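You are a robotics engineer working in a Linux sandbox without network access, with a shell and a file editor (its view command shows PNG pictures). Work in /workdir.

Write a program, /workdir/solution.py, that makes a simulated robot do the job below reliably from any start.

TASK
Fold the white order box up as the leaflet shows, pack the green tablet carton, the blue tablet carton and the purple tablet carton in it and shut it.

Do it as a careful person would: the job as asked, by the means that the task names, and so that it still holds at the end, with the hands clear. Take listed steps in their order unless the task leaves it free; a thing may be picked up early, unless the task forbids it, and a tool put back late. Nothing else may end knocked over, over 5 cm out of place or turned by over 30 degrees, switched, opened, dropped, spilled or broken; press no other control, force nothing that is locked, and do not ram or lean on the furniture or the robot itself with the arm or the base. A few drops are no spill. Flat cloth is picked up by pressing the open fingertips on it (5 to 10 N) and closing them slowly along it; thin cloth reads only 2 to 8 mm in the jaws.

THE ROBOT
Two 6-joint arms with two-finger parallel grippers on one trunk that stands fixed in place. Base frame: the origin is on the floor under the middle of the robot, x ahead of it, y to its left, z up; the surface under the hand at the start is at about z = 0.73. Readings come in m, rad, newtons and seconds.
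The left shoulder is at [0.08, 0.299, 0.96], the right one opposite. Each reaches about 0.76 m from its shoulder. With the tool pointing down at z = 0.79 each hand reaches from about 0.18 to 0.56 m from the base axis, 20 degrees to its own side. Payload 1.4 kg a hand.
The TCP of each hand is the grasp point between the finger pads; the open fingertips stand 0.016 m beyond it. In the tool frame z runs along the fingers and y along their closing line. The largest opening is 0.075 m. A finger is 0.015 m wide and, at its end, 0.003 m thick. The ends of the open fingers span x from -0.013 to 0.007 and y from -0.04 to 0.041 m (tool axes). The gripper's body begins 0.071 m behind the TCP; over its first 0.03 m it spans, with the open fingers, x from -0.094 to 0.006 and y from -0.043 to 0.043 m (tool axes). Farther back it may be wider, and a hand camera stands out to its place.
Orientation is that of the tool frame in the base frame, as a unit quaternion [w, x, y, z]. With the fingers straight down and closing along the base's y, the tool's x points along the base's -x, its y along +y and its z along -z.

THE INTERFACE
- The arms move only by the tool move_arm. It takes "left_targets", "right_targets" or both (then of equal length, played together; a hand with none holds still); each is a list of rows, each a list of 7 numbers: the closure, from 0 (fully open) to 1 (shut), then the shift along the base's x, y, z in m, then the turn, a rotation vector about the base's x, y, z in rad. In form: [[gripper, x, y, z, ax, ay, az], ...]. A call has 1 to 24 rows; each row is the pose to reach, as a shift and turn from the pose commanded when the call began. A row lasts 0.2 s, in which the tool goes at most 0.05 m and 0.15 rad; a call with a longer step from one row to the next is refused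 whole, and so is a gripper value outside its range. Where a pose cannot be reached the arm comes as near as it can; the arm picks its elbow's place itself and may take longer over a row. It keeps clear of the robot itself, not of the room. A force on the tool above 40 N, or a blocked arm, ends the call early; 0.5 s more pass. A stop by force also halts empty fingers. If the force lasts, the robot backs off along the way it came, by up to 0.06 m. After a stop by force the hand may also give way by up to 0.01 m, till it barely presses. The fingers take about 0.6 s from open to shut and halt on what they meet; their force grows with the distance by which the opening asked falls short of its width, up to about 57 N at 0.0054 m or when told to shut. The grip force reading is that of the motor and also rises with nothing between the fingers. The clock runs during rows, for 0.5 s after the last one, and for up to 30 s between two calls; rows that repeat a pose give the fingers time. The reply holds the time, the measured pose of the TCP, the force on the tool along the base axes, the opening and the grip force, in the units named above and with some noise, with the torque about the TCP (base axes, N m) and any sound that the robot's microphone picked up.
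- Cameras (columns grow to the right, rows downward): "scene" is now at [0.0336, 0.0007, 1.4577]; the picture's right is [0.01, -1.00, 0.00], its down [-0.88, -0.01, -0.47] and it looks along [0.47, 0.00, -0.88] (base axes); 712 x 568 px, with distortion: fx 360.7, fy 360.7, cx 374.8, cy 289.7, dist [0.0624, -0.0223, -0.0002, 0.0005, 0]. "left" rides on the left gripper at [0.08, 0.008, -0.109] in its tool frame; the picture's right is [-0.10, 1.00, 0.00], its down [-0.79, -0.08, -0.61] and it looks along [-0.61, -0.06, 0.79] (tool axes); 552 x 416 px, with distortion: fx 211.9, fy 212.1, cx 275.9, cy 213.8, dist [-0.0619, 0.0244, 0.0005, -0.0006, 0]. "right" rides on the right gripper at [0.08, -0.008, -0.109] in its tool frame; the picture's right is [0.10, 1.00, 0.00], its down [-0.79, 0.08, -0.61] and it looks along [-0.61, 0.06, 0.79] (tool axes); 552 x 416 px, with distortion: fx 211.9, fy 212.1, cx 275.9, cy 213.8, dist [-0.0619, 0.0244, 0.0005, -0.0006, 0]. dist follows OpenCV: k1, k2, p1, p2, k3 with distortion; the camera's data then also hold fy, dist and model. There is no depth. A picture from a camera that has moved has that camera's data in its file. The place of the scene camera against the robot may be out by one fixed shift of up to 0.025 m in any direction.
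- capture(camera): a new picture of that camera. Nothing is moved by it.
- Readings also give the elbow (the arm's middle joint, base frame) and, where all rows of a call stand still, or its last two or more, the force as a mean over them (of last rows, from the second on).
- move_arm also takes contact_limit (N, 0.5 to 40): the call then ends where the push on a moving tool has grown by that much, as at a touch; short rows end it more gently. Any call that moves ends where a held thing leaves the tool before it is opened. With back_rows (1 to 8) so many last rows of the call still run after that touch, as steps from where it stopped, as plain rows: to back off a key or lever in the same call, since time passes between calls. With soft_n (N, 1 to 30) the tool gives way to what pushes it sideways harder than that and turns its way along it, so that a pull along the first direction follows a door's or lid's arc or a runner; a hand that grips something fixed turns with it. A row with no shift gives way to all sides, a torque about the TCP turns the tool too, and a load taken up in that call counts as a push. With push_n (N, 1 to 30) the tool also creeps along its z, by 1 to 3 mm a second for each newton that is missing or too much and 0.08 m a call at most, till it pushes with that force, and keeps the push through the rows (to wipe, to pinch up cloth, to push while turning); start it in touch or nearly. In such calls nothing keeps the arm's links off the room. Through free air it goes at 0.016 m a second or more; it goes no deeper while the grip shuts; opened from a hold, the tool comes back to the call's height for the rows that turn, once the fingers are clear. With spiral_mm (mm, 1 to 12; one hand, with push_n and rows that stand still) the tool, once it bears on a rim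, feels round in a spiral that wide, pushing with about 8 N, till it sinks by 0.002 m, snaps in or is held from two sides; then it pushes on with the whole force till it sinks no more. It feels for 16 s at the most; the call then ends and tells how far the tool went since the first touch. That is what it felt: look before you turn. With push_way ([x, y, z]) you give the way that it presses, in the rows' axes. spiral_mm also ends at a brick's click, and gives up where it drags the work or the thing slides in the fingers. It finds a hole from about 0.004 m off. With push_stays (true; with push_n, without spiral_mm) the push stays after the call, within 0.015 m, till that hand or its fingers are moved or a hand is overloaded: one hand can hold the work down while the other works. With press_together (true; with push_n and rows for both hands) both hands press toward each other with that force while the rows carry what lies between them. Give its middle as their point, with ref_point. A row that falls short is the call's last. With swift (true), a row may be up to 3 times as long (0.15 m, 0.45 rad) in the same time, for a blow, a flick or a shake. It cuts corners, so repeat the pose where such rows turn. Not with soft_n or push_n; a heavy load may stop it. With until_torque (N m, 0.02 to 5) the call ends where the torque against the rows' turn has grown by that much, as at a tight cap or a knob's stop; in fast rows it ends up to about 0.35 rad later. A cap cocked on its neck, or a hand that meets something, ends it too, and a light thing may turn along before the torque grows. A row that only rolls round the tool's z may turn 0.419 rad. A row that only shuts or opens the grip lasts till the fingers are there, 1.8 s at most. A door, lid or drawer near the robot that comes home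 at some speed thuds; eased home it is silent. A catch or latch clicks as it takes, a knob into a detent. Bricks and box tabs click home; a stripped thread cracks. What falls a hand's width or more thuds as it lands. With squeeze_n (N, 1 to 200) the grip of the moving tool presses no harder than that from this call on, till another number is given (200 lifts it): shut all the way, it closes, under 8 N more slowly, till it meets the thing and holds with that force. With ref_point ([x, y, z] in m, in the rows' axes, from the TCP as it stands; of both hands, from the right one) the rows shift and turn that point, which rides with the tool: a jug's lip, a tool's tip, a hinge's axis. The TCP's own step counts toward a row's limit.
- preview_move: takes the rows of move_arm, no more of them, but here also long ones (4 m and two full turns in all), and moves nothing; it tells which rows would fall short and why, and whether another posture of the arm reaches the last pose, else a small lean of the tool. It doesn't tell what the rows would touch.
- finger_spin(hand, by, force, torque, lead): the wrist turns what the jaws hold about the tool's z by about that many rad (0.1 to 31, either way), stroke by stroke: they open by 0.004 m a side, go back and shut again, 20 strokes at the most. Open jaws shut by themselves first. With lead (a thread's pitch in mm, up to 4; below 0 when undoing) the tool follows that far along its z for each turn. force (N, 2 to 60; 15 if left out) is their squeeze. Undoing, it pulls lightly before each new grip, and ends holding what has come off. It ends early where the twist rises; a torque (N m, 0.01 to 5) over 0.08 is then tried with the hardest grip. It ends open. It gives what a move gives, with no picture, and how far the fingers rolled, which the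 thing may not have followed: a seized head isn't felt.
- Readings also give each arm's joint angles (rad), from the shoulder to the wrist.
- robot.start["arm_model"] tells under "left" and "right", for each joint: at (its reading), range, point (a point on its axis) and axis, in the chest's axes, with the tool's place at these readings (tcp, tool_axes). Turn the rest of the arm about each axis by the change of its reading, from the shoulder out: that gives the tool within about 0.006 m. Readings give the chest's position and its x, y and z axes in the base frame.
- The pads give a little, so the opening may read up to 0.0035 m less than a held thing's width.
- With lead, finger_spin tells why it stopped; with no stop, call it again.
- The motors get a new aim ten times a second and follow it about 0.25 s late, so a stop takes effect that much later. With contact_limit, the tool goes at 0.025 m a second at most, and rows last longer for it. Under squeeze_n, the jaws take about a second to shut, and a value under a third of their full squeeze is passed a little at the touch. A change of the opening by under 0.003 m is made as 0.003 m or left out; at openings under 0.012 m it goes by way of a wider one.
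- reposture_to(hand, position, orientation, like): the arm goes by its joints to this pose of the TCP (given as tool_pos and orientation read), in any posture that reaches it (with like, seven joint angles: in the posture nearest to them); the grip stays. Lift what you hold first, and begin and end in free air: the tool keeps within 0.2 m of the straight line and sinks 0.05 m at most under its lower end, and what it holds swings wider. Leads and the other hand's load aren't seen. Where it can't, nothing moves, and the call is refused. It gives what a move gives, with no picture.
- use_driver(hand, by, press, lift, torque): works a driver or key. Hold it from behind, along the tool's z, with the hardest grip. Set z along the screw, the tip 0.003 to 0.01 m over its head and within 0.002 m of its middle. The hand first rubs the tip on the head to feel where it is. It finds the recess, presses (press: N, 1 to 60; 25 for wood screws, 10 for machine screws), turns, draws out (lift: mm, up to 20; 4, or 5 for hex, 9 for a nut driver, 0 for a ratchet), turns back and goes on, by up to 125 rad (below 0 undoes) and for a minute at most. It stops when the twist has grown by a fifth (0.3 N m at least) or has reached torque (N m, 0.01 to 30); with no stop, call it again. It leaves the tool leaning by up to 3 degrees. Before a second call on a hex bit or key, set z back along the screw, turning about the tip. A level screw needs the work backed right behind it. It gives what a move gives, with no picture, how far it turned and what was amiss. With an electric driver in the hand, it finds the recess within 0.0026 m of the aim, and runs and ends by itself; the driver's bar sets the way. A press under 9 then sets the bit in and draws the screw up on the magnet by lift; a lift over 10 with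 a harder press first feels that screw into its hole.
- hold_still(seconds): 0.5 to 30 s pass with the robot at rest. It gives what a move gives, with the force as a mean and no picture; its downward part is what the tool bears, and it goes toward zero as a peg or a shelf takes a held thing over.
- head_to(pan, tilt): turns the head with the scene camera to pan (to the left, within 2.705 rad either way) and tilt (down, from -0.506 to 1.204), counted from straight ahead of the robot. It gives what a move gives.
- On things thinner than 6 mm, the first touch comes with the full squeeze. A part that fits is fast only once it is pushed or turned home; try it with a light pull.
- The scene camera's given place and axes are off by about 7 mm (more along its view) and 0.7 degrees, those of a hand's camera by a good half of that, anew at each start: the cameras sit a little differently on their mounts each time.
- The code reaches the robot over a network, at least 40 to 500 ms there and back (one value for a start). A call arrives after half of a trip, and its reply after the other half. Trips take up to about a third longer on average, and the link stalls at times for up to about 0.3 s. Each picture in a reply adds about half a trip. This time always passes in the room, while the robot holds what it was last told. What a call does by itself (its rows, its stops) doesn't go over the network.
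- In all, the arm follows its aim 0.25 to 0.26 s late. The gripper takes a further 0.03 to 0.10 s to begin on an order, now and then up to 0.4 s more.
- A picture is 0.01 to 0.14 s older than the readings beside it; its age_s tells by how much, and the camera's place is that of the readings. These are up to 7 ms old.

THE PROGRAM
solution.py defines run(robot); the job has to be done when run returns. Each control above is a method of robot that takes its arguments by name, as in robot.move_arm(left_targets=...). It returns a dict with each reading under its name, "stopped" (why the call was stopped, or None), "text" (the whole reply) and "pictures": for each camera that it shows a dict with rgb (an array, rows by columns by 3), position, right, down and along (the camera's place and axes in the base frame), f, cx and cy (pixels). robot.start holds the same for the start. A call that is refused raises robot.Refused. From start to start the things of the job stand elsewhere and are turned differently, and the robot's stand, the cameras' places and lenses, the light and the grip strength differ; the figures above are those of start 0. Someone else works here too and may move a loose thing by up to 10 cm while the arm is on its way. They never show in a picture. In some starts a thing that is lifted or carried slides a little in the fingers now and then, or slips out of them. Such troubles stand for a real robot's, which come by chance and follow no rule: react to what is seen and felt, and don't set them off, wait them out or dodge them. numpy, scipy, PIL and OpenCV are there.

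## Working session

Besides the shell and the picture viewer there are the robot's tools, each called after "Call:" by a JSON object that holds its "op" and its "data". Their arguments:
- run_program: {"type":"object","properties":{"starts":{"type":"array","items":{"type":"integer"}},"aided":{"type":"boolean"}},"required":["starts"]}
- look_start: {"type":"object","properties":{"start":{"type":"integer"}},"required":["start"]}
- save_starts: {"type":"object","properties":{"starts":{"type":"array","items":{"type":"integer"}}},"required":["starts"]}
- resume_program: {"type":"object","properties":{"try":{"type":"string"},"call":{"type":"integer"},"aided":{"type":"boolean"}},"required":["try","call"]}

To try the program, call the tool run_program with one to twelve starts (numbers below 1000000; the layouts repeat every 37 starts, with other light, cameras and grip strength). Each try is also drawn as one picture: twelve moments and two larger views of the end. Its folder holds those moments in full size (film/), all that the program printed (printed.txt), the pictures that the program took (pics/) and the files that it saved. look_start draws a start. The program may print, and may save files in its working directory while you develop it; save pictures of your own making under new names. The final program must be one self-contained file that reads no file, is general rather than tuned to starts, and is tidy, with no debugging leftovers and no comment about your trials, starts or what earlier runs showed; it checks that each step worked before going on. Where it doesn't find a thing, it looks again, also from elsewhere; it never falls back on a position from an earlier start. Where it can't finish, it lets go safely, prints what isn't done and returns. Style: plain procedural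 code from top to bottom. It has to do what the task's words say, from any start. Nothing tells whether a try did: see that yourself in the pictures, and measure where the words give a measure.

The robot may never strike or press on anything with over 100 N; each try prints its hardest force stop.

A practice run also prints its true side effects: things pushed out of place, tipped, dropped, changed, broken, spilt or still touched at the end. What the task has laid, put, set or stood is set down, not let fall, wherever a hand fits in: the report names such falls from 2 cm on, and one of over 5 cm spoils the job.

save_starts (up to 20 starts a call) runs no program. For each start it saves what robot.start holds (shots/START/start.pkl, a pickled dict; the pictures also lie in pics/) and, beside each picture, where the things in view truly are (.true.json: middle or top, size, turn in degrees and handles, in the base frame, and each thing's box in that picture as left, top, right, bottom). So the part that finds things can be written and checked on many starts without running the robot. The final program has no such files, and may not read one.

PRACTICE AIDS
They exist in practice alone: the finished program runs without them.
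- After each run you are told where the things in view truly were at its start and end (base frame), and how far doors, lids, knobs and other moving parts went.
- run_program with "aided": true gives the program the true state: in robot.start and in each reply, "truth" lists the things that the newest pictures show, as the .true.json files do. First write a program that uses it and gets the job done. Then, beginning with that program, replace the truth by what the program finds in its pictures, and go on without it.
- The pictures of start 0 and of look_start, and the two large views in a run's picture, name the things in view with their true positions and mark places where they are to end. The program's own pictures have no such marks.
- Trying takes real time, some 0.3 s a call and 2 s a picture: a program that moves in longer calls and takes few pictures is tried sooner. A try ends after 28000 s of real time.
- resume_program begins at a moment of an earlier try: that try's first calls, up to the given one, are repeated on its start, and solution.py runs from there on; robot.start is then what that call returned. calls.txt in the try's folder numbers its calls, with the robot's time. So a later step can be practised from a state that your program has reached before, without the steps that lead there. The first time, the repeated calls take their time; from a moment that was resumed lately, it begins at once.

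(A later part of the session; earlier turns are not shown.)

```bash
cd /workdir && cat c2.py
```

```text
# ---------------------------------------------------------------- the box's shape

def mirrored(outline):
    return [(-x, y) for x, y in outline[::-1]]


def symmetric(half):
    return half + mirrored(half)


CARD = 0.003
SIDE = [(86.5, -53.3), (127.2, -53.3), (127.2, 53.3), (86.5, 53.3)]
FRONT_EAR = [(88.7, -53.3), (88.7, -105.5), (115, -105.5), (125, -86), (125, -53.3)]
BACK_EAR = [(125.2, 53.3), (125.2, 79), (115, 99.3), (88.9, 99.3), (88.9, 53.3)]
WING = [(82, 101), (88, 102.7), (94, 106.3), (101, 113.7), (108.5, 125), (115, 139), (115, 179.3), (82, 192.3)]
SLOT = [(29.4, -52), (29.4, -48), (65, -48), (65, -52)]
SLOTS = [SLOT, mirrored(SLOT)]
# Each panel on the flat blank (mm; x to the box's right, y toward the lid):
# what it hangs on, a point of its crease, the way from the crease into it, and its outline.
PANELS = {
    'floor': (None, (0, 0), (0, 1), symmetric([(86.5, -56.5), (86.5, 56.5)])),
    'right side': ('floor', (86.5, 0), (1, 0), SIDE),
    'left side': ('floor', (-86.5, 0), (-1, 0), mirrored(SIDE)),
    'right front ear': ('right side', (107, -53.3), (0, -1), FRONT_EAR),
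    'left front ear': ('left side', (-107, -53.3), (0, -1), mirrored(FRONT_EAR)),
    'right back ear': ('right side', (107, 53.3), (0, 1), BACK_EAR),
    'left back ear': ('left side', (-107, 53.3), (0, 1), mirrored(BACK_EAR)),
    'front wall': ('floor', (0, -56.5), (0, -1), symmetric([(86.5, -97.6), (86.5, -56.5)])),
    'wall top': ('front wall', (0, -97.6), (0, -1), symmetric([(83.3, -104.4), (83.3, -97.6)])),
    'inner wall': ('wall top', (0, -104.4), (0, -1), symmetric(
        [(29.5, -142.2), (31, -145.3), (63.5, -145.3), (65, -142.2), (80.5, -142.2), (83.2, -104.4)])),
    'back wall': ('floor', (0, 56.5), (0, 1), symmetric([(86.5, 56.5), (86.5, 96.5), (82, 97.6)])),
    'lid': ('back wall', (0, 97.6), (0, 1), symmetric([(82, 97.6), (82, 199), (76.5, 200.6)])),
    'right lid wing': ('lid', (82, 159), (1, 0), WING),
    'left lid wing': ('lid', (-82, 159), (-1, 0), mirrored(WING)),
    'lid flap': ('lid', (0, 200.6), (0, 1), symmetric([(76.5, 200.6), (65.5, 233.3)])),
}
NAMES = list(PANELS)

# One Kalman filter holds the box (x, y, turn and the 14 fold angles), the error of the scene camera
# and, for each arm, the lasting and the momentary errors of its joints.
BOX, SCENE = slice(0, 17), slice(17, 23)
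ARM = {'left': slice(23, 35), 'right': slice(35, 47)}
FOLD = {name: 2 + i for i, name in enumerate(NAMES) if i}


def angle(name):
    return S.mean[FOLD[name]]


def expect(index, value, spread):
    """Replace what the filter holds at index by a new guess."""
    index = np.arange(len(S.mean))[index].reshape(-1)
    S.mean[index] = value
    S.cov[index, :] = S.cov[:, index] = 0
    S.cov[index, index] = np.square(spread)


def loosen(shift, degrees):
    """The box may have slid by about so much."""
    S.cov[:3, :3] += np.diag([shift, shift, degrees]) ** 2


def panel_frames(box):
    """For each panel, the turn and the shift that take the flat blank to where it is."""
    R, t = [about(UP, box[2])], [np.array([box[0], box[1], TABLE + CARD / 2])]
    for fold, (parent, crease, (x, y), _) in zip(box[3:], list(PANELS.values())[1:]):
        j, crease = NAMES.index(parent), np.array([*crease, 0]) / 1000
        K = np.array([[0, 0, -x], [0, 0, -y], [x, y, 0]])
        F = np.eye(3) + sind(fold) * K + (1 - cosd(fold)) * K @ K
        R.append(R[j] @ F)
        t.append(t[j] + R[j] @ (crease - F @ crease))
    return np.array(R), np.array(t)


def panel_corners(box):
    return [np.c_[np.array(panel[3]) / 1000, np.zeros(len(panel[3]))] @ R.T + t
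            for panel, R, t in zip(PANELS.values(), *panel_frames(box))]


def cut_edge_points():
    """Points along all cut edges of the blank: panel number, x, y and the outward direction."""
    points = []
    for k, panel in enumerate(PANELS.values()):
        others = [np.float32(PANELS[name][3]) for name in NAMES if name != NAMES[k]]
        for outline in [panel[3]] + (SLOTS if k == 0 else []):
            for a, b in zip(np.array(outline, float), np.roll(outline, -1, 0)):
                length = np.linalg.norm(b - a)
                out = (b - a)[::-1] * [1, -1] / length
                count = int(length / 4 + 0.5)
                for p in a + np.outer((np.arange(count) + 0.5) / count, b - a):
                    if all(cv2.pointPolygonTest(o, tuple(p + 0.7 * out), False) <= 0 for o in others):
                        points.append((k, *p / 1000, *out))
    return np.array(points)


EDGE = cut_edge_points()
OWNER = EDGE[:, 0].astype(int)


def inside(outline, p):
    a = np.array(outline) / 1000
    b = np.roll(a, -1, 0)
    x, y = p[:, :1], p[:, 1:2]
    crossing = a[:, 0] + (y - a[:, 1]) * (b[:, 0] - a[:, 0]) / (b[:, 1] - a[:, 1] + 1e-12)
    return (((a[:, 1] > y) != (b[:, 1] > y)) & (x < crossing)).sum(1) % 2 == 1


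def ray_hits(eye, points, R, t):
    """For each panel, where the rays from the eye to the points meet it: 1 at the point, inf if missed."""
    hits = np.full((len(R), len(points)), np.inf)
    for k, panel in enumerate(PANELS.values()):
        start, way = (eye - t[k]) @ R[k], (points - eye) @ R[k]
        share = (np.sign(start[2]) * CARD / 2 - start[2]) / (way[:, 2] + 1e-12)
        p = start + share[:, None] * way
        met = (share > 0) & inside(panel[3], p)
        if k == 0:
            met &= ~inside(SLOTS[0], p) & ~inside(SLOTS[1], p)
        hits[k, met] = share[met]
    return hits


# ---------------------------------------------------------------- pictures

def project(view, points):
    d = (points - view.at) @ view.R
    x, y = np.moveaxis(d[..., :2] / np.maximum(d[..., 2:], 1e-3), -1, 0)
    k1, k2, p1, p2, k3 = view.dist
    r = np.minimum(x * x + y * y, 3)
    s = 1 + r * (k1 + r * (k2 + r * k3))
    uv = np.stack([x * s + 2 * p1 * x * y + p2 * (r + 2 * x * x), y * s + p1 * (r + 2 * y * y) + 2 * p2 * x * y], -1)
    return uv * view.focal + view.middle


def sample(image, uv):
    flat = np.clip(uv.reshape(-1, uv.shape[-2], 2), -9999, 9999).astype(np.float32)
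    return cv2.remap(image, flat[..., 0], flat[..., 1], cv2.INTER_LINEAR).reshape(uv.shape[:-1] + image.shape[2:])


def nudged(view, nudge):
    R = turn(nudge[3:])
    return changed(view, at=view.pivot + nudge[:3] + R @ (view.at - view.pivot), R=R @ view.R, pivot=view.pivot + nudge[:3])


def develop(picture):
    """A picture as brightness, warmth of colour and a mask of what the dark robot doesn't hide."""
    u, _, v = np.linalg.svd(np.array([picture['right'], picture['down'], picture['along']], float).T)
    rgb = cv2.GaussianBlur(picture['rgb'].astype(np.float32), (0, 0), 0.7) + 6
    light = np.log(rgb.mean(2))
    dark = cv2.morphologyEx(np.uint8(light < np.percentile(light, 90) - 0.95), cv2.MORPH_OPEN, np.ones((5, 5)))
    at = np.array(picture['position'], float)
    return SimpleNamespace(at=at, pivot=at, R=u @ v, dist=picture['dist'], focal=np.array([picture['f'], picture['fy']]),
                           middle=np.array([picture['cx'], picture['cy']]), rgb=rgb, light=light,
                           warm=np.log(rgb[..., 0] / rgb[..., 2]), seen=1 - np.float32(cv2.dilate(dark, np.ones((7, 7)))))


# The outline of a fingertip as its hand's camera sees it: a point (mm; y from the pad outward)
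# and a direction out of the finger, in tool axes.
FINGERTIP = np.array([(x, 0.3, z, 0, -1, 0) for x, z in ((4, 16), (1, 16), (-2, 16), (-4.5, 16), (-7.5, 14), (-10, 11.5))]
                     + [(7, y, z, 0, 1, 0.3) for y, z in ((2.8, 13), (3.4, 10), (4.1, 6), (4.8, 2), (5.6, -3), (6.6, -8))]
                     + [(6.6, 1.7, 15.4, 0.8, 0, 0.6)] * 3) / 1000
MOUNT_SHIFTS = np.stack(np.meshgrid(*[np.arange(-9, 9.1, 0.6) / 1000] * 3), -1).reshape(-1, 3)


def mount_shift(hand, view, p, R):
    """Where the camera truly sits on the hand (read at p, R), from where its pictures show the open fingertips."""
    if opening(hand) > OPEN - 0.5 and S.mount_looks[hand] < 8:
        tips = np.vstack([(FINGERTIP + [0, OPEN / 2000, 0, 0, 0, 0]) * [1, s, 1, 1, s, 1] for s in (1, -1)])
        outside, within = (sample(view.light, project(view, (tips[:, :3] + s * tips[:, 3:] - MOUNT_SHIFTS[:, None]) @ R.T + p))
                           for s in (0.9, -0.9))
        S.mount_score[hand] += np.clip(outside - within, -1, 1).sum(1)
        S.mount_looks[hand] += 1
    score = S.mount_score[hand] / max(S.mount_looks[hand], 1) - dot(MOUNT_SHIFTS, MOUNT_SHIFTS) / 0.015 ** 2
    weight = np.exp((score - score.max()) * 2)
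    return weight @ MOUNT_SHIFTS / weight.sum()


def picture(camera):
    """A new picture, placed as well as is known, and how the filter's state moves that camera."""
    wait()
    view = develop(S.robot.capture(camera=camera)['pictures'][camera])
    link = np.zeros((23, len(S.mean)))
    link[:17, BOX] = np.eye(17)
    if camera == 'scene':
        link[17:, SCENE] = np.eye(6)
        return changed(nudged(view, S.mean[SCENE]), link=link, camera=camera)
    p, R = read_pose(camera)
    mount_at, mount_R = S.mount.setdefault(camera, ((view.at - p) @ R, R.T @ view.R))
    R = view.R @ mount_R.T
    p = view.at - R @ mount_at
    mount_at = mount_at + mount_shift(camera, view, p, R)
    expect(slice(ARM[camera].start + 6, ARM[camera].stop), 0, np.radians([0.15, 0.15, 0.2, 0.35, 0.35, 0.3]))
    p, R, J = pose_for(camera, joints_for(camera, p, R) + joint_error(camera))
    link[17:, ARM[camera]] = np.hstack([J, J])
    return changed(view, at=p + R @ mount_at, pivot=p, R=R @ mount_R, link=link, camera=camera)


def visible(view, points):
    d = (points - view.at) @ view.R
    return (np.hypot(d[..., 0], d[..., 1]) < 1.7 * d[..., 2]) & (sample(view.seen, project(view, points)) > 0.99)


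def ground_grid(centre, reach, step):
    x, y = np.meshgrid(*[c + np.arange(-round(reach / step), round(reach / step) + 1) * step for c in centre[:2]], indexing='ij')
    return np.stack([x, y, np.full_like(x, TABLE)], -1)


def add_whiteness(view, box):
    """Rate each pixel from 0 (as warm as the table, or dark) to 1 (as neutral as the card)."""
    ground = ground_grid(box, 0.26, 0.008).reshape(-1, 3)
    ground = ground[visible(view, ground) & (np.hypot(*(ground[:, :2] - box[:2]).T) < 0.26)]
    if len(ground) < 50:
        view.white = 0 * view.light
        return
    warm, light = (sample(image, project(view, ground)) for image in (view.warm, view.light))
    bright = light > np.percentile(light, 90) - 0.5
    table = np.percentile(warm[bright], 93)
    for _ in range(3):
        table = np.median(warm[bright & (warm > table - 0.09)])
    card = bright & (warm < table - 0.13) & (warm > table - 0.42)
    card = np.median(warm[card]) if card.sum() > 20 else table - 0.25
    lit = np.clip((view.light - np.percentile(light, 80) + 1.1) / 0.5, 0, 1)
    view.white = np.float32(np.clip((table - view.warm) / (table - card), 0, 1) * lit)
    view.levels = table, card


def edge_places(box, face):
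    R, t = panel_frames(box)
    return np.einsum('nij,nj->ni', R[OWNER], np.c_[EDGE[:, 1:3], face * CARD / 2]) + t[OWNER]


def contour(view, box):
    """The cut edges as the view would show them: pixel, direction across and how much each counts."""
    R, t = panel_frames(box)
    face = np.sign(dot(view.at - t, R[:, :, 2]))[OWNER]
    points = edge_places(box, face)
    normal = R[OWNER, :, 2]
    out = np.einsum('nij,nj->ni', R[OWNER, :, :2], EDGE[:, 3:])
    uv = project(view, points)
    along = project(view, points + 0.001 * np.cross(normal, out)) - uv
    size = np.linalg.norm(along, axis=1)
    across = along[:, ::-1] * [1, -1] / (size[:, None] + 1e-9)
    spread = dot(project(view, points + 0.001 * out) - uv, across)
    across *= np.sign(spread)[:, None]
    beside = points + out * (0.0015 / np.maximum(abs(spread), 0.3))[:, None]
    hits = ray_hits(view.at, np.vstack([points, beside]), R, t)
    hits[np.tile(OWNER, 2), np.arange(2 * len(points))] = np.inf
    before, behind = hits.min(0).reshape(2, -1)
    cut_shows = dot(project(view, points - (face * CARD)[:, None] * normal) - uv, across) > 0.8
    weight = ((before > 0.985) & visible(view, points)) * np.minimum(size * 4, 3) / 3
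    return SimpleNamespace(uv=uv, across=across, face=face, weight=weight, plain=np.isinf(behind) | cut_shows)


def edge_strength(view, edges, reach, span):
    """How much the picture looks like each edge at each offset across it."""
    offsets = np.arange(-reach - span, reach + span + 0.01, 0.5)
    lines = edges.uv[:, None] + offsets[:, None] * edges.across[:, None]
    m = int(2 * span)
    kernel = np.r_[np.ones(m), 0, -np.ones(m)][None] / m
    white, light = (cv2.filter2D(sample(image, lines), -1, kernel)[:, m:-m] for image in (view.white, view.light))
    clear = cv2.erode(np.float32(sample(view.seen, lines) > 0.99), np.ones((1, 2 * m + 1)))[:, m:-m]
    shade = np.where(edges.plain, 0.5, 1)[:, None] * np.minimum(abs(light) * 4, 0.6)
    return offsets[m:-m], np.maximum(white, shade) * clear


def agreement(view, box, reach=1):
    """For each edge point, its weight and how well the picture bears it out."""
    edges = contour(view, box)
    return edges.weight, np.minimum(edge_strength(view, edges, reach, 1.5)[1].max(1), 0.5) * 2


def fit(view, guess, prior, reaches):
    """Pull the box and the camera (17 + 6 numbers) from the guess onto the edges in the picture."""
    start = np.r_[S.mean[BOX], np.zeros(6)]
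    state = np.r_[guess, np.zeros(23 - len(guess))]
    probes = np.r_[1e-4, 1e-4, np.full(15, 0.05), np.full(3, 1e-4), np.full(3, 5e-4)]
    for reach in reaches:
        edges = contour(nudged(view, state[17:]), state[BOX])
        offsets, strength = edge_strength(view, edges, reach, max(1.5, reach // 5))
        J = np.stack([dot(project(nudged(view, s[17:]), edge_places(s[BOX], edges.face)) - edges.uv, edges.across)
                      for s in state + np.diag(probes)], 1) / probes
        change = np.zeros(23)
        for width in np.maximum(reach * np.array([0.7, 0.5, 0.35, 0.25]), 0.8):
            vote = np.maximum(strength - 0.12, 0) ** 2 * np.exp(-0.5 * ((offsets - (J @ change)[:, None]) / width) ** 2)
            total = vote.sum(1)
            weighted = J.T * edges.weight * total / (total + 0.15) / (width ** 2 + 1) / 3
            information = weighted @ J
            pull = np.linalg.solve(np.eye(23) + information @ prior,
                                   weighted @ (vote @ offsets / (total + 1e-9) + J @ (state - start)))
            change = start + prior @ pull - state
        state = state + change
    weight, match = agreement(nudged(view, state[17:]), state[BOX])
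    return SimpleNamespace(state=state, pull=pull, information=information, quality=weight @ match / (weight.sum() + 10),
                           score=weight @ (match - 0.4))


def search(view, reach, turns):
    """The pose near the expected one at which the box's outline best covers the white in the picture."""
    step, box = 0.004, S.mean[BOX]
    ground = ground_grid(box, reach + 0.28, step)
    white = np.float32((2 * sample(view.white, project(view, ground)) - 1) * visible(view, ground))
    best = (-np.inf, box)
    for degrees in turns:
        turned = box + degrees * np.eye(17)[2]
        shape = np.zeros((141, 141), np.uint8)
        for corners in panel_corners(turned):
            shadow = view.at + (corners - view.at) * (view.at[2] - TABLE) / np.maximum(view.at[2] - corners[:, 2:], 0.02)
            cv2.fillPoly(shape, [np.int32(((shadow[:, 1::-1] - box[1::-1]) / step + 70) * 16)], 1, shift=4)
        rim = np.ones((7, 7))
        pattern = 2.0 * shape - cv2.dilate(shape, rim) - 0.7 * cv2.erode(shape, rim)
        scores = cv2.matchTemplate(white, np.float32(pattern), cv2.TM_CCORR)
        shift = np.array(np.unravel_index(scores.argmax(), scores.shape)) - (len(scores) - 1) / 2
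        if scores.max() > best[0]:
            best = (scores.max(), turned + np.r_[shift * step, np.zeros(15)])
    return best[1]


def scan(view, box, direction, values):
    """The box with the fold (a direction in its state) set to the value that the picture bears out best."""
    base = box - direction * (box @ (direction > 0))
    scores = []
    for value in values:
        weight, match = agreement(view, base + direction * value, 2)
        scores.append(weight @ (match - 0.4))
    return base + direction * values[np.argmax(scores)]


def believe(view, result):
    """Take a fit into the filter; gives the view with its camera put right."""
    spread = S.cov @ view.link.T
    S.mean = S.mean + spread @ result.pull
    S.cov = S.cov - spread @ np.linalg.solve(np.eye(23) + result.information @ view.link @ spread, result.information) @ spread.T
    S.cov = (S.cov + S.cov.T) / 2
    if view.camera != 'scene':
        p, R = pose(view.camera)
        S.aim[view.camera] = changed(S.aim[view.camera], p=p, R=R)
    return nudged(view, result.state[17:])


def fold_direction(name):
    direction = np.zeros(17)
    if name == 'hem':
        direction[[FOLD['wall top'], FOLD['inner wall']]] = 0.6, 0.4
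    else:
        direction[FOLD[name]] = 1
    return direction


def look(camera, unsure=None, reach=0.03, turns=range(-12, 13, 3)):
    """Update the box from a new picture; `unsure` names folds with the range in which each may lie.

    Gives the view, or None if the box isn't seen near where it was expected.
    """
    view = picture(camera)
    add_whiteness(view, S.mean[BOX])
    loosen(0.0005, 0.2)
    S.cov[3:17, 3:17] += np.diag(S.mean[3:17] > 3) * 0.7 ** 2
    prior = view.link @ S.cov @ view.link.T
    results = [fit(view, guess, prior, (12, 8, 4, 3, 2)) for guess in (S.mean[BOX], search(view, reach, turns))]
    result = max(results, key=lambda r: r.score)
    for name, (low, high) in (unsure or {}).items():
        direction = fold_direction(name)
        box = scan(nudged(view, result.state[17:]), result.state[BOX], direction, np.arange(low, high + 1, 3))
        for index in np.flatnonzero(direction):
            expect(index, box[index], 10)
        result = fit(view, np.r_[box, result.state[17:]], view.link @ S.cov @ view.link.T, (6, 4, 3, 2))
    S.quality = result.quality
    return believe(view, result) if result.quality > 0.5 else None


def wake(robot):
    S.robot, S.reply = robot, robot.start
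    S.mean, S.cov = np.zeros(47), np.zeros((47, 47))
    expect(SCENE, 0, [0.012] * 3 + [0.009] * 3)
    S.sent, S.aim, S.last_q, S.heading, S.lag, S.lag_cov, S.mount, S.mount_score, S.mount_looks = ({} for _ in range(9))
    for hand in HANDS:
        # The joints may be off by degrees, but in such a way that the TCP is off by millimetres only.
        J = pose_for(hand, joints_for(hand, SHOULDER[hand] * [6, 0.4, 0.85], DOWN))[2][:3]
        information = np.diag(np.radians([1, 2.5, 2.5, 2.5, 1.8, 3.5]) ** -2) + J.T @ J / 0.005 ** 2
        lasting = slice(ARM[hand].start, ARM[hand].start + 6)
        S.cov[lasting, lasting] = np.linalg.inv(information)
        S.aim[hand] = waypoint(UP, DOWN, min(opening(hand), OPEN))
        forget_aim(hand)
        S.heading[hand] = np.zeros(6)
        S.lag[hand] = np.array([[0, friction] for friction in (0.004, 0.02, 0.014, 0.018, 0.012, 0.012)])
        S.lag_cov[hand] = np.array([np.diag([0.004, 0.005]) ** 2] * 6)
        S.mount_score[hand], S.mount_looks[hand] = np.zeros(len(MOUNT_SHIFTS)), 0
```

```bash
cd /workdir && cat c3.py dev.py m1.py mk.py mock.py
```

```text
# ---------------------------------------------------------------- getting about

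REST = {hand: waypoint(np.array([0.27, 0.38 * s, 0.91]), about(UP, 15 * s) @ DOWN, OPEN) for hand, s in zip(HANDS, (1, -1))}


def travel(hand, goal, clear=0.83):
    """Bring a free hand to the goal: up until the fingertips are at the height `clear`, across and down."""
    def lifted(w):
        w = raised(w, max(0, clear - (w.p + w.R @ TIP)[2]))
        return np.clip(joints_for(hand, w.p, w.R), JOINT_LOW + 0.06, JOINT_HIGH - 0.06)

    start, end = lifted(S.aim[hand]), lifted(goal)
    path = []
    for share in np.linspace(0, 1, 2 + int(abs(end - start).max() / 0.13)):
        p, R = pose_for(hand, start + (end - start) * share)[:2]
        path.append(changed(raised(goal, 0), p=p, R=R, jaws=goal.jaws if share else S.aim[hand].jaws))
    return go(hand, *path, goal, step=0.04, swing=0.14, free=True)


def rest(hand):
    if np.linalg.norm(S.aim[hand].p - REST[hand].p) > 0.03:
        travel(hand, REST[hand])


def on_box(box, x, y, z):
    """The point that lies x, y mm from the middle of the box's floor and z mm over the table."""
    return np.array([box[0], box[1], TABLE]) + about(UP, box[2]) @ np.array([x, y, z]) / 1000


def tool_axes(z, x):
    x = x - z * (x @ z)
    x = x / np.linalg.norm(x)
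    return np.stack([x, np.cross(z, x), z], 1)


def crease_frame(box, crease, way, facing):
    """A vertical plane across a crease: its origin, the way outward, and the way to the hand's camera."""
    out = about(UP, box[2]) @ np.array([*way, 0])
    return SimpleNamespace(origin=on_box(box, *crease, 0), out=out, along=facing * np.cross(UP, out), facing=facing)


def straddle(frame, r, z, tilt, jaws, finger, force=(0, 0), bears=None, squeeze=0):
    """The jaws across a crease, with one fingertip (1 outer, -1 inner) r mm outward and z mm over the table.

    A positive tilt leans the hand inward. The force (outward, up) acts on that fingertip, or at `bears`
    between the two; the jaws are told to shut by `squeeze` mm more than they can.
    """
    R = tool_axes(sind(tilt) * frame.out - cosd(tilt) * UP, frame.along)
    half = R[:, 1] * np.sign(R[:, 1] @ frame.out) * jaws / 2000
    middle = frame.origin + (r * frame.out + z * UP) / 1000 - finger * half
    lever = (finger if bears is None else bears) * half
    return waypoint(middle + lever, R, jaws - squeeze, force[0] * frame.out + force[1] * UP, TIP + lever @ R)


def fingertip(hand, frame, finger):
    """Where one fingertip is in a crease's plane (mm outward, mm up)."""
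    p, R = pose(hand)
    tip = p + R @ TIP + finger * R[:, 1] * np.sign(R[:, 1] @ frame.out) * opening(hand) / 2000 - frame.origin
    return np.array([tip @ frame.out, tip[2]]) * 1000


# ---------------------------------------------------------------- folding a flap with one hand

# crease, way outward, width (mm), the hand's tilt, the angle to fold it to, and the angle that it has to keep
FLAPS = {
    'right side': ((86.5, 0), (1, 0), 40.7, 32, 158, 70),
    'left side': ((-86.5, 0), (-1, 0), 40.7, 32, 158, 70),
    'hem': ((0, -101), (0, -1), 41.2, 28, 175, 65),
    'right lid wing': ((82, 159), (1, 0), 33, 26, 180, 84),
    'left lid wing': ((-82, 159), (-1, 0), 33, 26, 180, 84),
    'lid flap': ((0, 200.6), (0, 1), 32.7, 26, 180, 84),
}
PRESS = 21.0


def flap_angle(name):
    return angle('wall top') + angle('inner wall') if name == 'hem' else angle(name)


def over_flap(box, name, facing):
    crease, way, width = FLAPS[name][:3]
    return straddle(crease_frame(box, crease, way, facing), 10, 55, 0, OPEN, 0)


def pinch_flap(hand, name, facing):
    """One stroke: the inner finger holds the card down while the outer one takes the flap's edge up."""
    crease, way, width, top, final, _ = FLAPS[name]
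    frame = crease_frame(S.mean[BOX], crease, way, facing)
    start = max(flap_angle(name), 0)
    flat = width * sind(start) < 8
    inner = -min(70 - width * cosd(start), 43)
    level = -2.3 if flat else 0
    go(hand, straddle(frame, inner, 11, level, OPEN, -1), free=True, squeeze_n=200)
    settle(hand)
    go(hand, straddle(frame, inner, 3, level, OPEN, -1),
       straddle(frame, inner, 3, level, OPEN, -1, (0, -PRESS), -0.45 if flat else -1), step=0.005)
    inner, height = fingertip(hand, frame, -1)
    note('down', round(inner, 1), round(height, 1), 'outer', fingertip(hand, frame, 1).round(1))
    force = (-5, -PRESS)
    path = []
    if flat:
        span = width * cosd(start) - inner
        path = [straddle(frame, inner, height, level, span, -1, force, -0.55, 7)] * 4
    for i, tilt in enumerate(np.linspace(level, top, 6)[1:]):
        reach = -inner - (0.8 * i if flat else 0)
        lead = np.degrees(np.arcsin(min(1, max(width * sind(start) - 3, 1) / width + reach * sind(tilt) / width)))
        span = width * cosd(lead) + reach * cosd(tilt)
        path.append(straddle(frame, -reach, height, tilt, span, -1, force, squeeze=7 if flat else 3))
    go(hand, *path, swing=0.14, squeeze_n=24 if flat else 12)
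    note('tilted', name, round(opening(hand)), round(span), fingertip(hand, frame, -1).round(1))
    if lead > 33:
        over = min(final, 158)
        flush = -inner * cosd(top) + 1.5
        last = (1.5 + 1.5 * cosd(over) - inner * sind(over)) / sind(over - top)
        for jaws, squeeze in ((flush, 16), (last, 28)):
            go(hand, *[straddle(frame, inner, height, top, w, -1, force)
                       for w in np.linspace(opening(hand), jaws, 2 + int(abs(opening(hand) - jaws) / 4))[1:]], squeeze_n=squeeze)
            note('closed', name, round(opening(hand)), round(jaws), fingertip(hand, frame, -1).round(1))
        if final > over:
            last = max(last, 18)
            low = np.degrees(np.arcsin((10 if name == 'hem' else 3) / last))
            go(hand, *[straddle(frame, inner, height, low, last, -1, (0, -PRESS), 0)] * 2)
            note('flattened', name, fingertip(hand, frame, -1).round(1), fingertip(hand, frame, 1).round(1))
            go(hand, straddle(frame, inner, height, top, last, -1, (0, -PRESS)))
    inner = fingertip(hand, frame, -1)[0]
    go(hand, *[straddle(frame, inner, height, top, w, -1, (0, -PRESS)) for w in np.linspace(opening(hand), OPEN, 5)[1:]],
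       straddle(frame, inner, height, 10, OPEN, -1, (0, -PRESS)), squeeze_n=200)
    inner = fingertip(hand, frame, -1)[0]
    go(hand, straddle(frame, inner, height, 10, OPEN, -1), straddle(frame, inner, 25, 10, OPEN, -1))
    loosen(0.004, 1.5)


def fold_flap(hand, name, facing):
    travel(hand, over_flap(S.mean[BOX], name, facing))
    look(hand)
    for _ in range(8):
        pinch_flap(hand, name, facing)
        go(hand, over_flap(S.mean[BOX], name, facing), free=True)
        look(hand, {name: (0, 105)})
        if flap_angle(name) >= FLAPS[name][5]:
            return


import pickle, time, traceback
np.set_printoptions(precision=4,suppress=True,linewidth=200)
OUT=open('log.txt','w'); LOG=[]; TRUTH={}; RESUME=None
#RES
AB=dict(zip(NAMES[1:],'Rs Ls Rfe Lfe Rbe Lbe fw wt iw bw lid Rw Lw fl'.split()))
def log(*a): print(*a,file=OUT,flush=True)
def tr(n): return tr('wall top')+tr('inner wall') if n=='hem' else round(TRUTH[n]['now']) if n in TRUTH else 0
def tangles(): return ' '.join(f'{a}{tr(n)}' for n,a in AB.items() if abs(tr(n))>1)
def note(*a): log('     ',*[f'{x}={tr(x)}' if isinstance(x,str) and (x in AB or x=='hem') else x for x in a])
def snap(): return pickle.dumps({k:(v if k!='mount_score' else {h:np.float16(x-x.max()) for h,x in v.items()}) for k,v in vars(S).items() if k not in('robot','reply')})
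def mark(tag=''): LOG.append(dict(what='mark',tag=tag,t=S.reply['t'],call=S.robot.n,snap=snap(),truth=dict(TRUTH))); log('== MARK',tag,'call',S.robot.n,'t',S.reply['t'],tangles())
class Spy:
    def __init__(s,r): s.r=r; s.start=r.start; s.Refused=r.Refused; s.n=0; s.last=None; s.take(r.start)
    def take(s,r):
        for t in r.get('truth') or []: TRUTH[t['name'].replace('white order box','').strip() or 'box']=t
    def __getattr__(s,name):
        def call(**k):
            r=getattr(s.r,name)(**k); s.n+=1; s.take(r)
            LOG.append(dict(what=name,call=s.n,args=k,tr={n:tr(n) for n in AB},**{a:b for a,b in r.items() if a not in('pictures','truth')}))
            if name=='move_arm':
                extra=[l[:150] for l in r['text'].split('\n') if not l.startswith(('stops so far','stopped','t:','left_','right_','chest','head','left joints','right joints'))]
                msg=((r['stopped'] or '')[:90],extra)
                if (msg[0] or extra) and str(msg)[:50]!=s.last: log('   !!',s.n,r['t'],*msg)
                s.last=str(msg)[:50]
            return r
        return call
_look=look
def look(camera,*a,**k):
    pre=(S.mean.copy(),S.cov.copy()); v=_look(camera,*a,**k); b=TRUTH.get('box')
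    err='' if not b else 'err %s'%np.r_[(S.mean[:2]-b['centre'][:2])*1000,wrap(S.mean[2]-b['yaw'])].round()
    log('  look',S.robot.n,camera[0],'q%.2f'%S.quality,S.mean[:3].round(3),err,' '.join(f'{s}{angle(n):.0f}'+(f'/{tr(n)}' if b and abs(angle(n)-tr(n))>3 else '') for n,s in AB.items() if max(abs(angle(n)),abs(tr(n)))>2))
    LOG.append(dict(what='look',call=S.robot.n,camera=camera,a=a,k=k,pre=pre,post=S.mean.copy(),q=S.quality,view=v and {x:getattr(v,x) for x in('at','R','pivot')},mount=dict(S.mount),truth=dict(TRUTH)))
    return v
def run(robot):
    wake(Spy(robot))
    if RESUME:
        d=pickle.loads(RESUME[0]); d['mount_score']={h:np.float64(x) for h,x in d['mount_score'].items()}; vars(S).update(d); S.robot.n=RESUME[1]; TRUTH.update({**RESUME[2],**TRUTH})
    try: main(RESUME and RESUME[3])
    except Exception: log(traceback.format_exc()[-900:])
    finally: log('END',S.reply['t'],tangles()); pickle.dump(LOG,open('log.pkl','wb'))
def pick(name):
    crease,way,width,top=FLAPS[name][:4]; best=(0.08,None,None)
    for h in HANDS:
        for facing in(1,-1):
            f=crease_frame(S.mean[BOX],crease,way,facing); W=[over_flap(S.mean[BOX],name,facing),straddle(f,-30,3,-2,75,-1),straddle(f,-40,3,top,30,-1),straddle(f,-30,3,top,60,-1)]
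            p=np.array([w.p for w in W]); R=np.array([w.R for w in W]); c,r=spheres(h,p,R,75); m=joint_margin(joints_for(h,p,R)).min()
            if np.maximum(c[...,0]-r-.172,c[...,2]-r-.89).min()<0 or np.hypot(*(p-SHOULDER[h])[:,:2].T).max()>.475: continue
            if min(np.linalg.norm(TRUTH[k+' tablet carton']['centre'][:2]-(f.origin+f.out*.05)[:2]) for k in('green','blue','purple'))<.055: continue
            if m>best[0]: best=(m,h,facing)
    return best[1:]
def main(tag):
    for h in HANDS: rest(h)
    S.reply=S.robot.head_to(pan=0,tilt=1.05)
    expect(slice(0,3),[.4,0,0],[.3,.3,180]); look('scene',reach=.25,turns=range(-180,180,4))
    for h in HANDS: picture(h)
    for name in FLAPS:
        h,facing=pick(name)
        if h: log(name,h,facing); fold_flap(h,name,facing); rest(h); look('scene'); mark(name)
import sys,pickle,py_compile,glob
# mk.py main.py [try marktag] -> builds solution.py (dev); with try+tag embeds the state at that mark and prints the call number
s=''.join(open(f).read() for f in sorted(glob.glob('c[0-9].py'))+['dev.py',sys.argv[1]])
if len(sys.argv)>2:
    d=glob.glob('runs/'+sys.argv[2]+'*')[0]; m=[r for r in pickle.load(open(d+'/log.pkl','rb')) if r['what']=='mark' and r['tag']==sys.argv[3]][-1]
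    s=s.replace('#RES','RESUME='+repr((m['snap'],m['call'],m['truth'],m['tag']))); print('resume',d,'call',m['call'],'t',m['t'],[l.strip()[:60] for l in open(d+'/calls.txt') if l.split()[0].strip(':.')==str(m['call'])])
open('solution.py','w').write(s); py_compile.compile('solution.py',doraise=True)
# dry run of solution.py on a kinematic stand-in (vision replaced by a guess): catches errors, refused rows, unreachable poses
import sys,pickle,json,glob,os,numpy as np
from scipy.spatial.transform import Rotation as Rot
n=sys.argv[1]; st=pickle.load(open(f'shots/{n}/start.pkl','rb')); tr={}
for f in glob.glob(f'shots/{n}/pics/*.true.json'):
    for t in json.load(open(f))['things']: tr[t['name']]=t
st['truth']=list(tr.values())
class Robot:
    class Refused(Exception): pass
    start=st; r=dict(st); calls=0
    def __init__(s): s.cmd={h:(np.array(st[h+'_tool_pos']),Rot.from_quat(np.roll(st[h+'_orientation'],-1))) for h in('left','right')}; s.first=True
    def move_arm(s,**k):
        S=G['S']; s.r=dict(s.r,stopped=None,text='t:'); s.calls+=1
        for h in('left','right'):
            rows=k.get(h+'_targets')
            if not rows: continue
            A=np.vstack([np.zeros(7),rows]); assert len(rows)<=24 and A[:,0].min()>=0 and A[:,0].max()<=1 and np.isfinite(A).all()
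            assert np.linalg.norm(np.diff(A[:,1:4],axis=0),axis=1).max()<=.05,'long step'
            assert (Rot.from_rotvec(A[1:,4:])*Rot.from_rotvec(A[:-1,4:]).inv()).magnitude().max()<=.15,'long turn'
            q=S.last_q[h]; p,R=G['pose_for'](h,q)[:2]
            if G['joint_margin'](q)<0: G['log']('MOCK out of range',h,q.round(2))
            s.r[h+'_tool_pos']=list(p); s.r[h+'_orientation']=list(np.roll(Rot.from_matrix(R).as_quat(),1)); s.r[h+'_grip_width']=.075*(1-A[-1,0]); s.r[h+'_grasp_force']=10; n=len(rows)
        s.r['t']=round(s.r['t']+n*.2+.7,1); return s.r
    def capture(s,camera): return dict(pictures=st['pictures'])
    def hold_still(s,seconds): return s.r
    def head_to(s,**k): return s.r
def fake(camera,unsure=None,reach=.03,turns=None):
    S=G['S']; S.quality=1
    if reach>.2: b=tr['white order box']; S.mean[:3]=[*b['centre'][:2],b['yaw']]
    for name,(lo,hi) in (unsure or {}).items():
        d=G['fold_direction'](name); now=S.mean[:17]@(d>0); S.mean[:17]+=d*(min(now+(18 if now<15 and hi>100 and 'ear' not in name else 70),hi,90)-now)
    return None if 0 else G['SimpleNamespace'](at=0,R=0,pivot=0)
os.makedirs('/tmp/mock',exist_ok=True); os.chdir('/tmp/mock'); G={}; exec(compile(open('/workdir/solution.py').read(),'solution.py','exec'),G); G['_look']=fake; G['picture']=lambda c:None
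R=Robot(); G['run'](R); t=open('log.txt').read(); print(t[-900:] if 'Error' in t else 'mock ok',t.count('MOCK'),'warnings',R.calls,'calls',round(R.r['t']),'s')
```

Call:
{"op": "run_program", "data": {"starts": [4,13,19], "aided": true}}

```text
start 4: the program ran to its end; ended at 262 s after 185 calls; force stops 0; side effects: none; picture: runs/027_start4/film.png
truly, at the start (base frame, m): white order box middle [0.359, 0.01, 0.731], turned -93.0 degrees; green tablet carton middle [0.303, 0.261, 0.738], turned -142.0 degrees; white order box inside top [0.361, 0.01, 0.733], turned -93.0 degrees; blue tablet carton middle [0.516, 0.186, 0.738], turned -15.0 degrees; purple tablet carton middle [0.472, -0.189, 0.738], turned 132.0 degrees; white order box right front ear middle [0.275, -0.093, 0.731], turned to -0.0 degrees (shut 90.0, open 0.0); white order box right side middle [0.354, -0.097, 0.731], turned to 0.0 degrees (shut 90.0, open 0.0); white order box right back ear middle [0.43, -0.1, 0.731], turned to 0.0 degrees (shut 90.0, open 0.0); white order box front wall middle [0.282, 0.014, 0.731], turned to -0.0 degrees (shut 90.0, open 0.0); white order box wall top middle [0.258, 0.015, 0.731], turned to -0.0 degrees (shut 90.0, open 0.0); white order box inner wall middle [0.234, 0.016, 0.731], turned to 0.0 degrees (shut 90.0, open 0.0); white order box back wall middle [0.436, 0.006, 0.731], turned to -0.0 degrees (shut 90.0, open 0.0); white order box left front ear middle [0.286, 0.121, 0.731], turned to -0.0 degrees (shut 90.0, open 0.0); white order box left side middle [0.364, 0.117, 0.731], turned to 0.0 degrees (shut 90.0, open 0.0); white order box right lid wing middle [0.506, -0.094, 0.731], turned to 0.0 degrees (shut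 90.0, open 0.0); white order box lid middle [0.508, 0.003, 0.731], turned to -0.0 degrees (shut 90.0, open 0.0)
truly, at the end (base frame, m): white order box middle [0.376, 0.086, 0.732], turned -90.0 degrees; green tablet carton middle [0.303, 0.261, 0.738], turned -142.0 degrees; white order box inside top [0.378, 0.086, 0.733], turned -90.0 degrees; blue tablet carton middle [0.522, 0.226, 0.738], turned -4.0 degrees; purple tablet carton middle [0.472, -0.189, 0.738], turned 132.0 degrees; grooved post middle [0.393, -0.374, 0.794], turned -90.0 degrees; grooved post middle [0.393, -0.43, 0.794], turned -90.0 degrees; grooved post middle [0.393, -0.486, 0.794], turned -90.0 degrees; peg board middle [0.393, -0.43, 0.744], turned -90.0 degrees; white order box left front ear middle [0.297, 0.178, 0.751], turned to 1.0 degrees (shut 90.0, open 0.0); white order box left side middle [0.376, 0.179, 0.751], turned to 71.1 degrees (shut 90.0, open 0.0); battery middle [0.503, -0.423, 0.755], turned -90.0 degrees; battery middle [0.503, -0.485, 0.755], turned -90.0 degrees; white order box left back ear middle [0.453, 0.178, 0.751], turned to 1.0 degrees (shut 90.0, open 0.0); white order box inner wall middle [0.268, 0.086, 0.752], turned to 71.9 degrees (shut 90.0, open 0.0); white order box wall top middle [0.275, 0.086, 0.732], turned to 7.3 degrees (shut 90.0, open 0.0)
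truly, parts that move: white order box right front ear turns from 90 (shut) to 0 (open) degrees: -0 at the start, -8.5 to 0.3 on the way, 0.3 at the end; white order box right side turns from 90 (shut) to 0 (open) degrees: 0 at the start, 0 to 138.8 on the way, 70.3 at the end; white order box right back ear turns from 90 (shut) to 0 (open) degrees: 0 at the start, -8.5 to 0.4 on the way, 0.3 at the end; white order box front wall turns from 90 (shut) to 0 (open) degrees: -0 at the start, -0.2 to 1.1 on the way, -0 at the end; white order box wall top turns from 90 (shut) to 0 (open) degrees: -0 at the start, -0 to 21.4 on the way, 7.3 at the end; white order box inner wall turns from 90 (shut) to 0 (open) degrees: 0 at the start, 0 to 125.3 on the way, 71.9 at the end; white order box back wall turns from 90 (shut) to 0 (open) degrees: -0 at the start, -0.2 to 0.6 on the way, -0 at the end; white order box left front ear turns from 90 (shut) to 0 (open) degrees: -0 at the start, -11.7 to 1.1 on the way, 1 at the end

start 13: the program ran to its end; ended at 302 s after 213 calls; force stops 4, the hardest at 41 N; side effects: none; picture: runs/027_start13/film.png
truly, at the start (base frame, m): white order box middle [0.382, 0.03, 0.731], turned 170.0 degrees; green tablet carton middle [0.351, 0.243, 0.738], turned 105.0 degrees; white order box inside top [0.381, 0.028, 0.733], turned 170.0 degrees; blue tablet carton middle [0.487, 0.234, 0.738], turned -141.0 degrees; purple tablet carton middle [0.524, -0.239, 0.738], turned -83.0 degrees; white order box lid middle [0.356, -0.117, 0.731], turned to -0.0 degrees (shut 90.0, open 0.0); white order box inner wall middle [0.403, 0.152, 0.731], turned to 0.0 degrees (shut 90.0, open 0.0); white order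 box right lid wing middle [0.26, -0.103, 0.731], turned to 0.0 degrees (shut 90.0, open 0.0); white order box wall top middle [0.399, 0.129, 0.731], turned to -0.0 degrees (shut 90.0, open 0.0); white order box front wall middle [0.395, 0.106, 0.731], turned to -0.0 degrees (shut 90.0, open 0.0); white order box lid flap middle [0.344, -0.184, 0.731], turned to 0.0 degrees (shut 90.0, open 0.0); white order box right front ear middle [0.29, 0.126, 0.731], turned to -0.0 degrees (shut 90.0, open 0.0); white order box back wall middle [0.368, -0.046, 0.731], turned to -0.0 degrees (shut 90.0, open 0.0); white order box right back ear middle [0.263, -0.027, 0.731], turned to 0.0 degrees (shut 90.0, open 0.0); white order box left lid wing middle [0.451, -0.136, 0.731], turned to 0.0 degrees (shut 90.0, open 0.0); white order box right side middle [0.276, 0.048, 0.731], turned to 0.0 degrees (shut 90.0, open 0.0)
truly, at the end (base frame, m): white order box middle [0.535, -0.041, 0.731], turned 177.0 degrees; green tablet carton middle [0.351, 0.243, 0.738], turned 105.0 degrees; white order box inside top [0.535, -0.043, 0.733], turned 177.0 degrees; blue tablet carton middle [0.487, 0.234, 0.738], turned -141.0 degrees; purple tablet carton middle [0.619, -0.284, 0.738], turned -103.0 degrees; grooved post middle [0.393, -0.424, 0.794], turned -90.0 degrees; grooved post middle [0.393, -0.48, 0.794], turned -90.0 degrees; grooved post middle [0.393, -0.536, 0.794], turned -90.0 degrees; peg board middle [0.393, -0.48, 0.744], turned -90.0 degrees; battery middle [0.503, -0.473, 0.755], turned -90.0 degrees; white order box right lid wing middle [0.431, -0.188, 0.732], turned to 0.8 degrees (shut 90.0, open 0.0); battery middle [0.503, -0.535, 0.755], turned -90.0 degrees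; white order box lid flap middle [0.524, -0.258, 0.732], turned to 0.3 degrees (shut 90.0, open 0.0); white order box right back ear middle [0.432, -0.113, 0.747], turned to -1.5 degrees (shut 90.0, open 0.0); lamp bar middle [0.578, -0.448, 0.738], turned -92.0 degrees; white order box lid middle [0.528, -0.19, 0.732], turned to 0.1 degrees (shut 90.0, open 0.0)
truly, parts that move: white order box lid turns from 90 (shut) to 0 (open) degrees: -0 at the start, -0.5 to 0.1 on the way, 0.1 at the end; white order box inner wall turns from 90 (shut) to 0 (open) degrees: 0 at the start, 0 to 0 on the way, -0 at the end; white order box right lid wing turns from 90 (shut) to 0 (open) degrees: 0 at the start, 0 to 0.8 on the way, 0.8 at the end; white order box wall top turns from 90 (shut) to 0 (open) degrees: -0 at the start, -0.1 to -0 on the way, -0 at the end; white order box front wall turns from 90 (shut) to 0 (open) degrees: -0 at the start, -0 to 1.2 on the way, 0.4 at the end; white order box lid flap turns from 90 (shut) to 0 (open) degrees: 0 at the start, 0 to 0.3 on the way, 0.3 at the end; white order box right front ear turns from 90 (shut) to 0 (open) degrees: -0 at the start, -1.6 to -0 on the way, -1.3 at the end; white order box back wall turns from 90 (shut) to 0 (open) degrees: -0 at the start, -0.6 to 1.3 on the way, 0 at the end

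start 19: the program ran to its end; ended at 260 s after 186 calls; force stops 3, the hardest at 42 N; side effects: none; picture: runs/027_start19/film.png
truly, at the start (base frame, m): white order box middle [0.448, -0.062, 0.731], turned 109.0 degrees; green tablet carton middle [0.465, 0.147, 0.738], turned -99.0 degrees; white order box inside top [0.447, -0.062, 0.733], turned 109.0 degrees; blue tablet carton middle [0.281, 0.147, 0.738], turned -48.0 degrees; purple tablet carton middle [0.275, -0.292, 0.738], turned 58.0 degrees; white order box right back ear middle [0.341, 0.014, 0.731], turned to 0.0 degrees (shut 90.0, open 0.0); white order box right side middle [0.413, 0.04, 0.731], turned to 0.0 degrees (shut 90.0, open 0.0); white order box right lid wing middle [0.273, -0.02, 0.731], turned to 0.0 degrees (shut 90.0, open 0.0); white order box lid middle [0.307, -0.11, 0.731], turned to -0.0 degrees (shut 90.0, open 0.0); white order box lid flap middle [0.243, -0.132, 0.731], turned to 0.0 degrees (shut 90.0, open 0.0); white order box right front ear middle [0.488, 0.065, 0.731], turned to -0.0 degrees (shut 90.0, open 0.0); white order box back wall middle [0.375, -0.087, 0.731], turned to -0.0 degrees (shut 90.0, open 0.0); white order box left lid wing middle [0.336, -0.203, 0.731], turned to 0.0 degrees (shut 90.0, open 0.0); white order box left back ear middle [0.411, -0.188, 0.731], turned to 0.0 degrees (shut 90.0, open 0.0); white order box left side middle [0.483, -0.163, 0.731], turned to 0.0 degrees (shut 90.0, open 0.0); white order box front wall middle [0.521, -0.036, 0.731], turned to -0.0 degrees (shut 90.0, open 0.0)
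truly, at the end (base frame, m): white order box middle [0.442, -0.055, 0.732], turned 110.0 degrees; green tablet carton middle [0.465, 0.147, 0.738], turned -99.0 degrees; white order box inside top [0.441, -0.055, 0.733], turned 110.0 degrees; blue tablet carton middle [0.281, 0.147, 0.738], turned -48.0 degrees; purple tablet carton middle [0.275, -0.292, 0.738], turned 58.0 degrees; grooved post middle [0.343, -0.424, 0.794], turned -90.0 degrees; grooved post middle [0.343, -0.48, 0.794], turned -90.0 degrees; grooved post middle [0.343, -0.536, 0.794], turned -90.0 degrees; peg board middle [0.343, -0.48, 0.744], turned -90.0 degrees; battery middle [0.453, -0.473, 0.755], turned -90.0 degrees; white order box left lid wing middle [0.328, -0.184, 0.746], turned to 90.4 degrees (shut 90.0, open 0.0); battery middle [0.453, -0.535, 0.755], turned -90.0 degrees; white order box left back ear middle [0.403, -0.168, 0.751], turned to 0.5 degrees (shut 90.0, open 0.0); white order box lid flap middle [0.254, -0.124, 0.748], turned to 91.1 degrees (shut 90.0, open 0.0); lamp bar middle [0.526, -0.44, 0.738], turned -90.0 degrees; white order box lid middle [0.302, -0.106, 0.731], turned to 0.0 degrees (shut 90.0, open 0.0)
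truly, parts that move: white order box right back ear turns from 90 (shut) to 0 (open) degrees: 0 at the start, -9.5 to 0.7 on the way, 0.6 at the end; white order box right side turns from 90 (shut) to 0 (open) degrees: 0 at the start, 0 to 139.6 on the way, 69.7 at the end; white order box right lid wing turns from 90 (shut) to 0 (open) degrees: 0 at the start, 0 to 0.3 on the way, 0.3 at the end; white order box lid turns from 90 (shut) to 0 (open) degrees: -0 at the start, -0.2 to 0.4 on the way, 0 at the end; white order box lid flap turns from 90 (shut) to 0 (open) degrees: 0 at the start, 0 to 172 on the way, 91.1 at the end; white order box right front ear turns from 90 (shut) to 0 (open) degrees: -0 at the start, -9.5 to 0.7 on the way, 0.6 at the end; white order box back wall turns from 90 (shut) to 0 (open) degrees: -0 at the start, -0.2 to 0.4 on the way, -0 at the end; white order box left lid wing turns from 90 (shut) to 0 (open) degrees: 0 at the start, 0 to 170.2 on the way, 90.4 at the end
```

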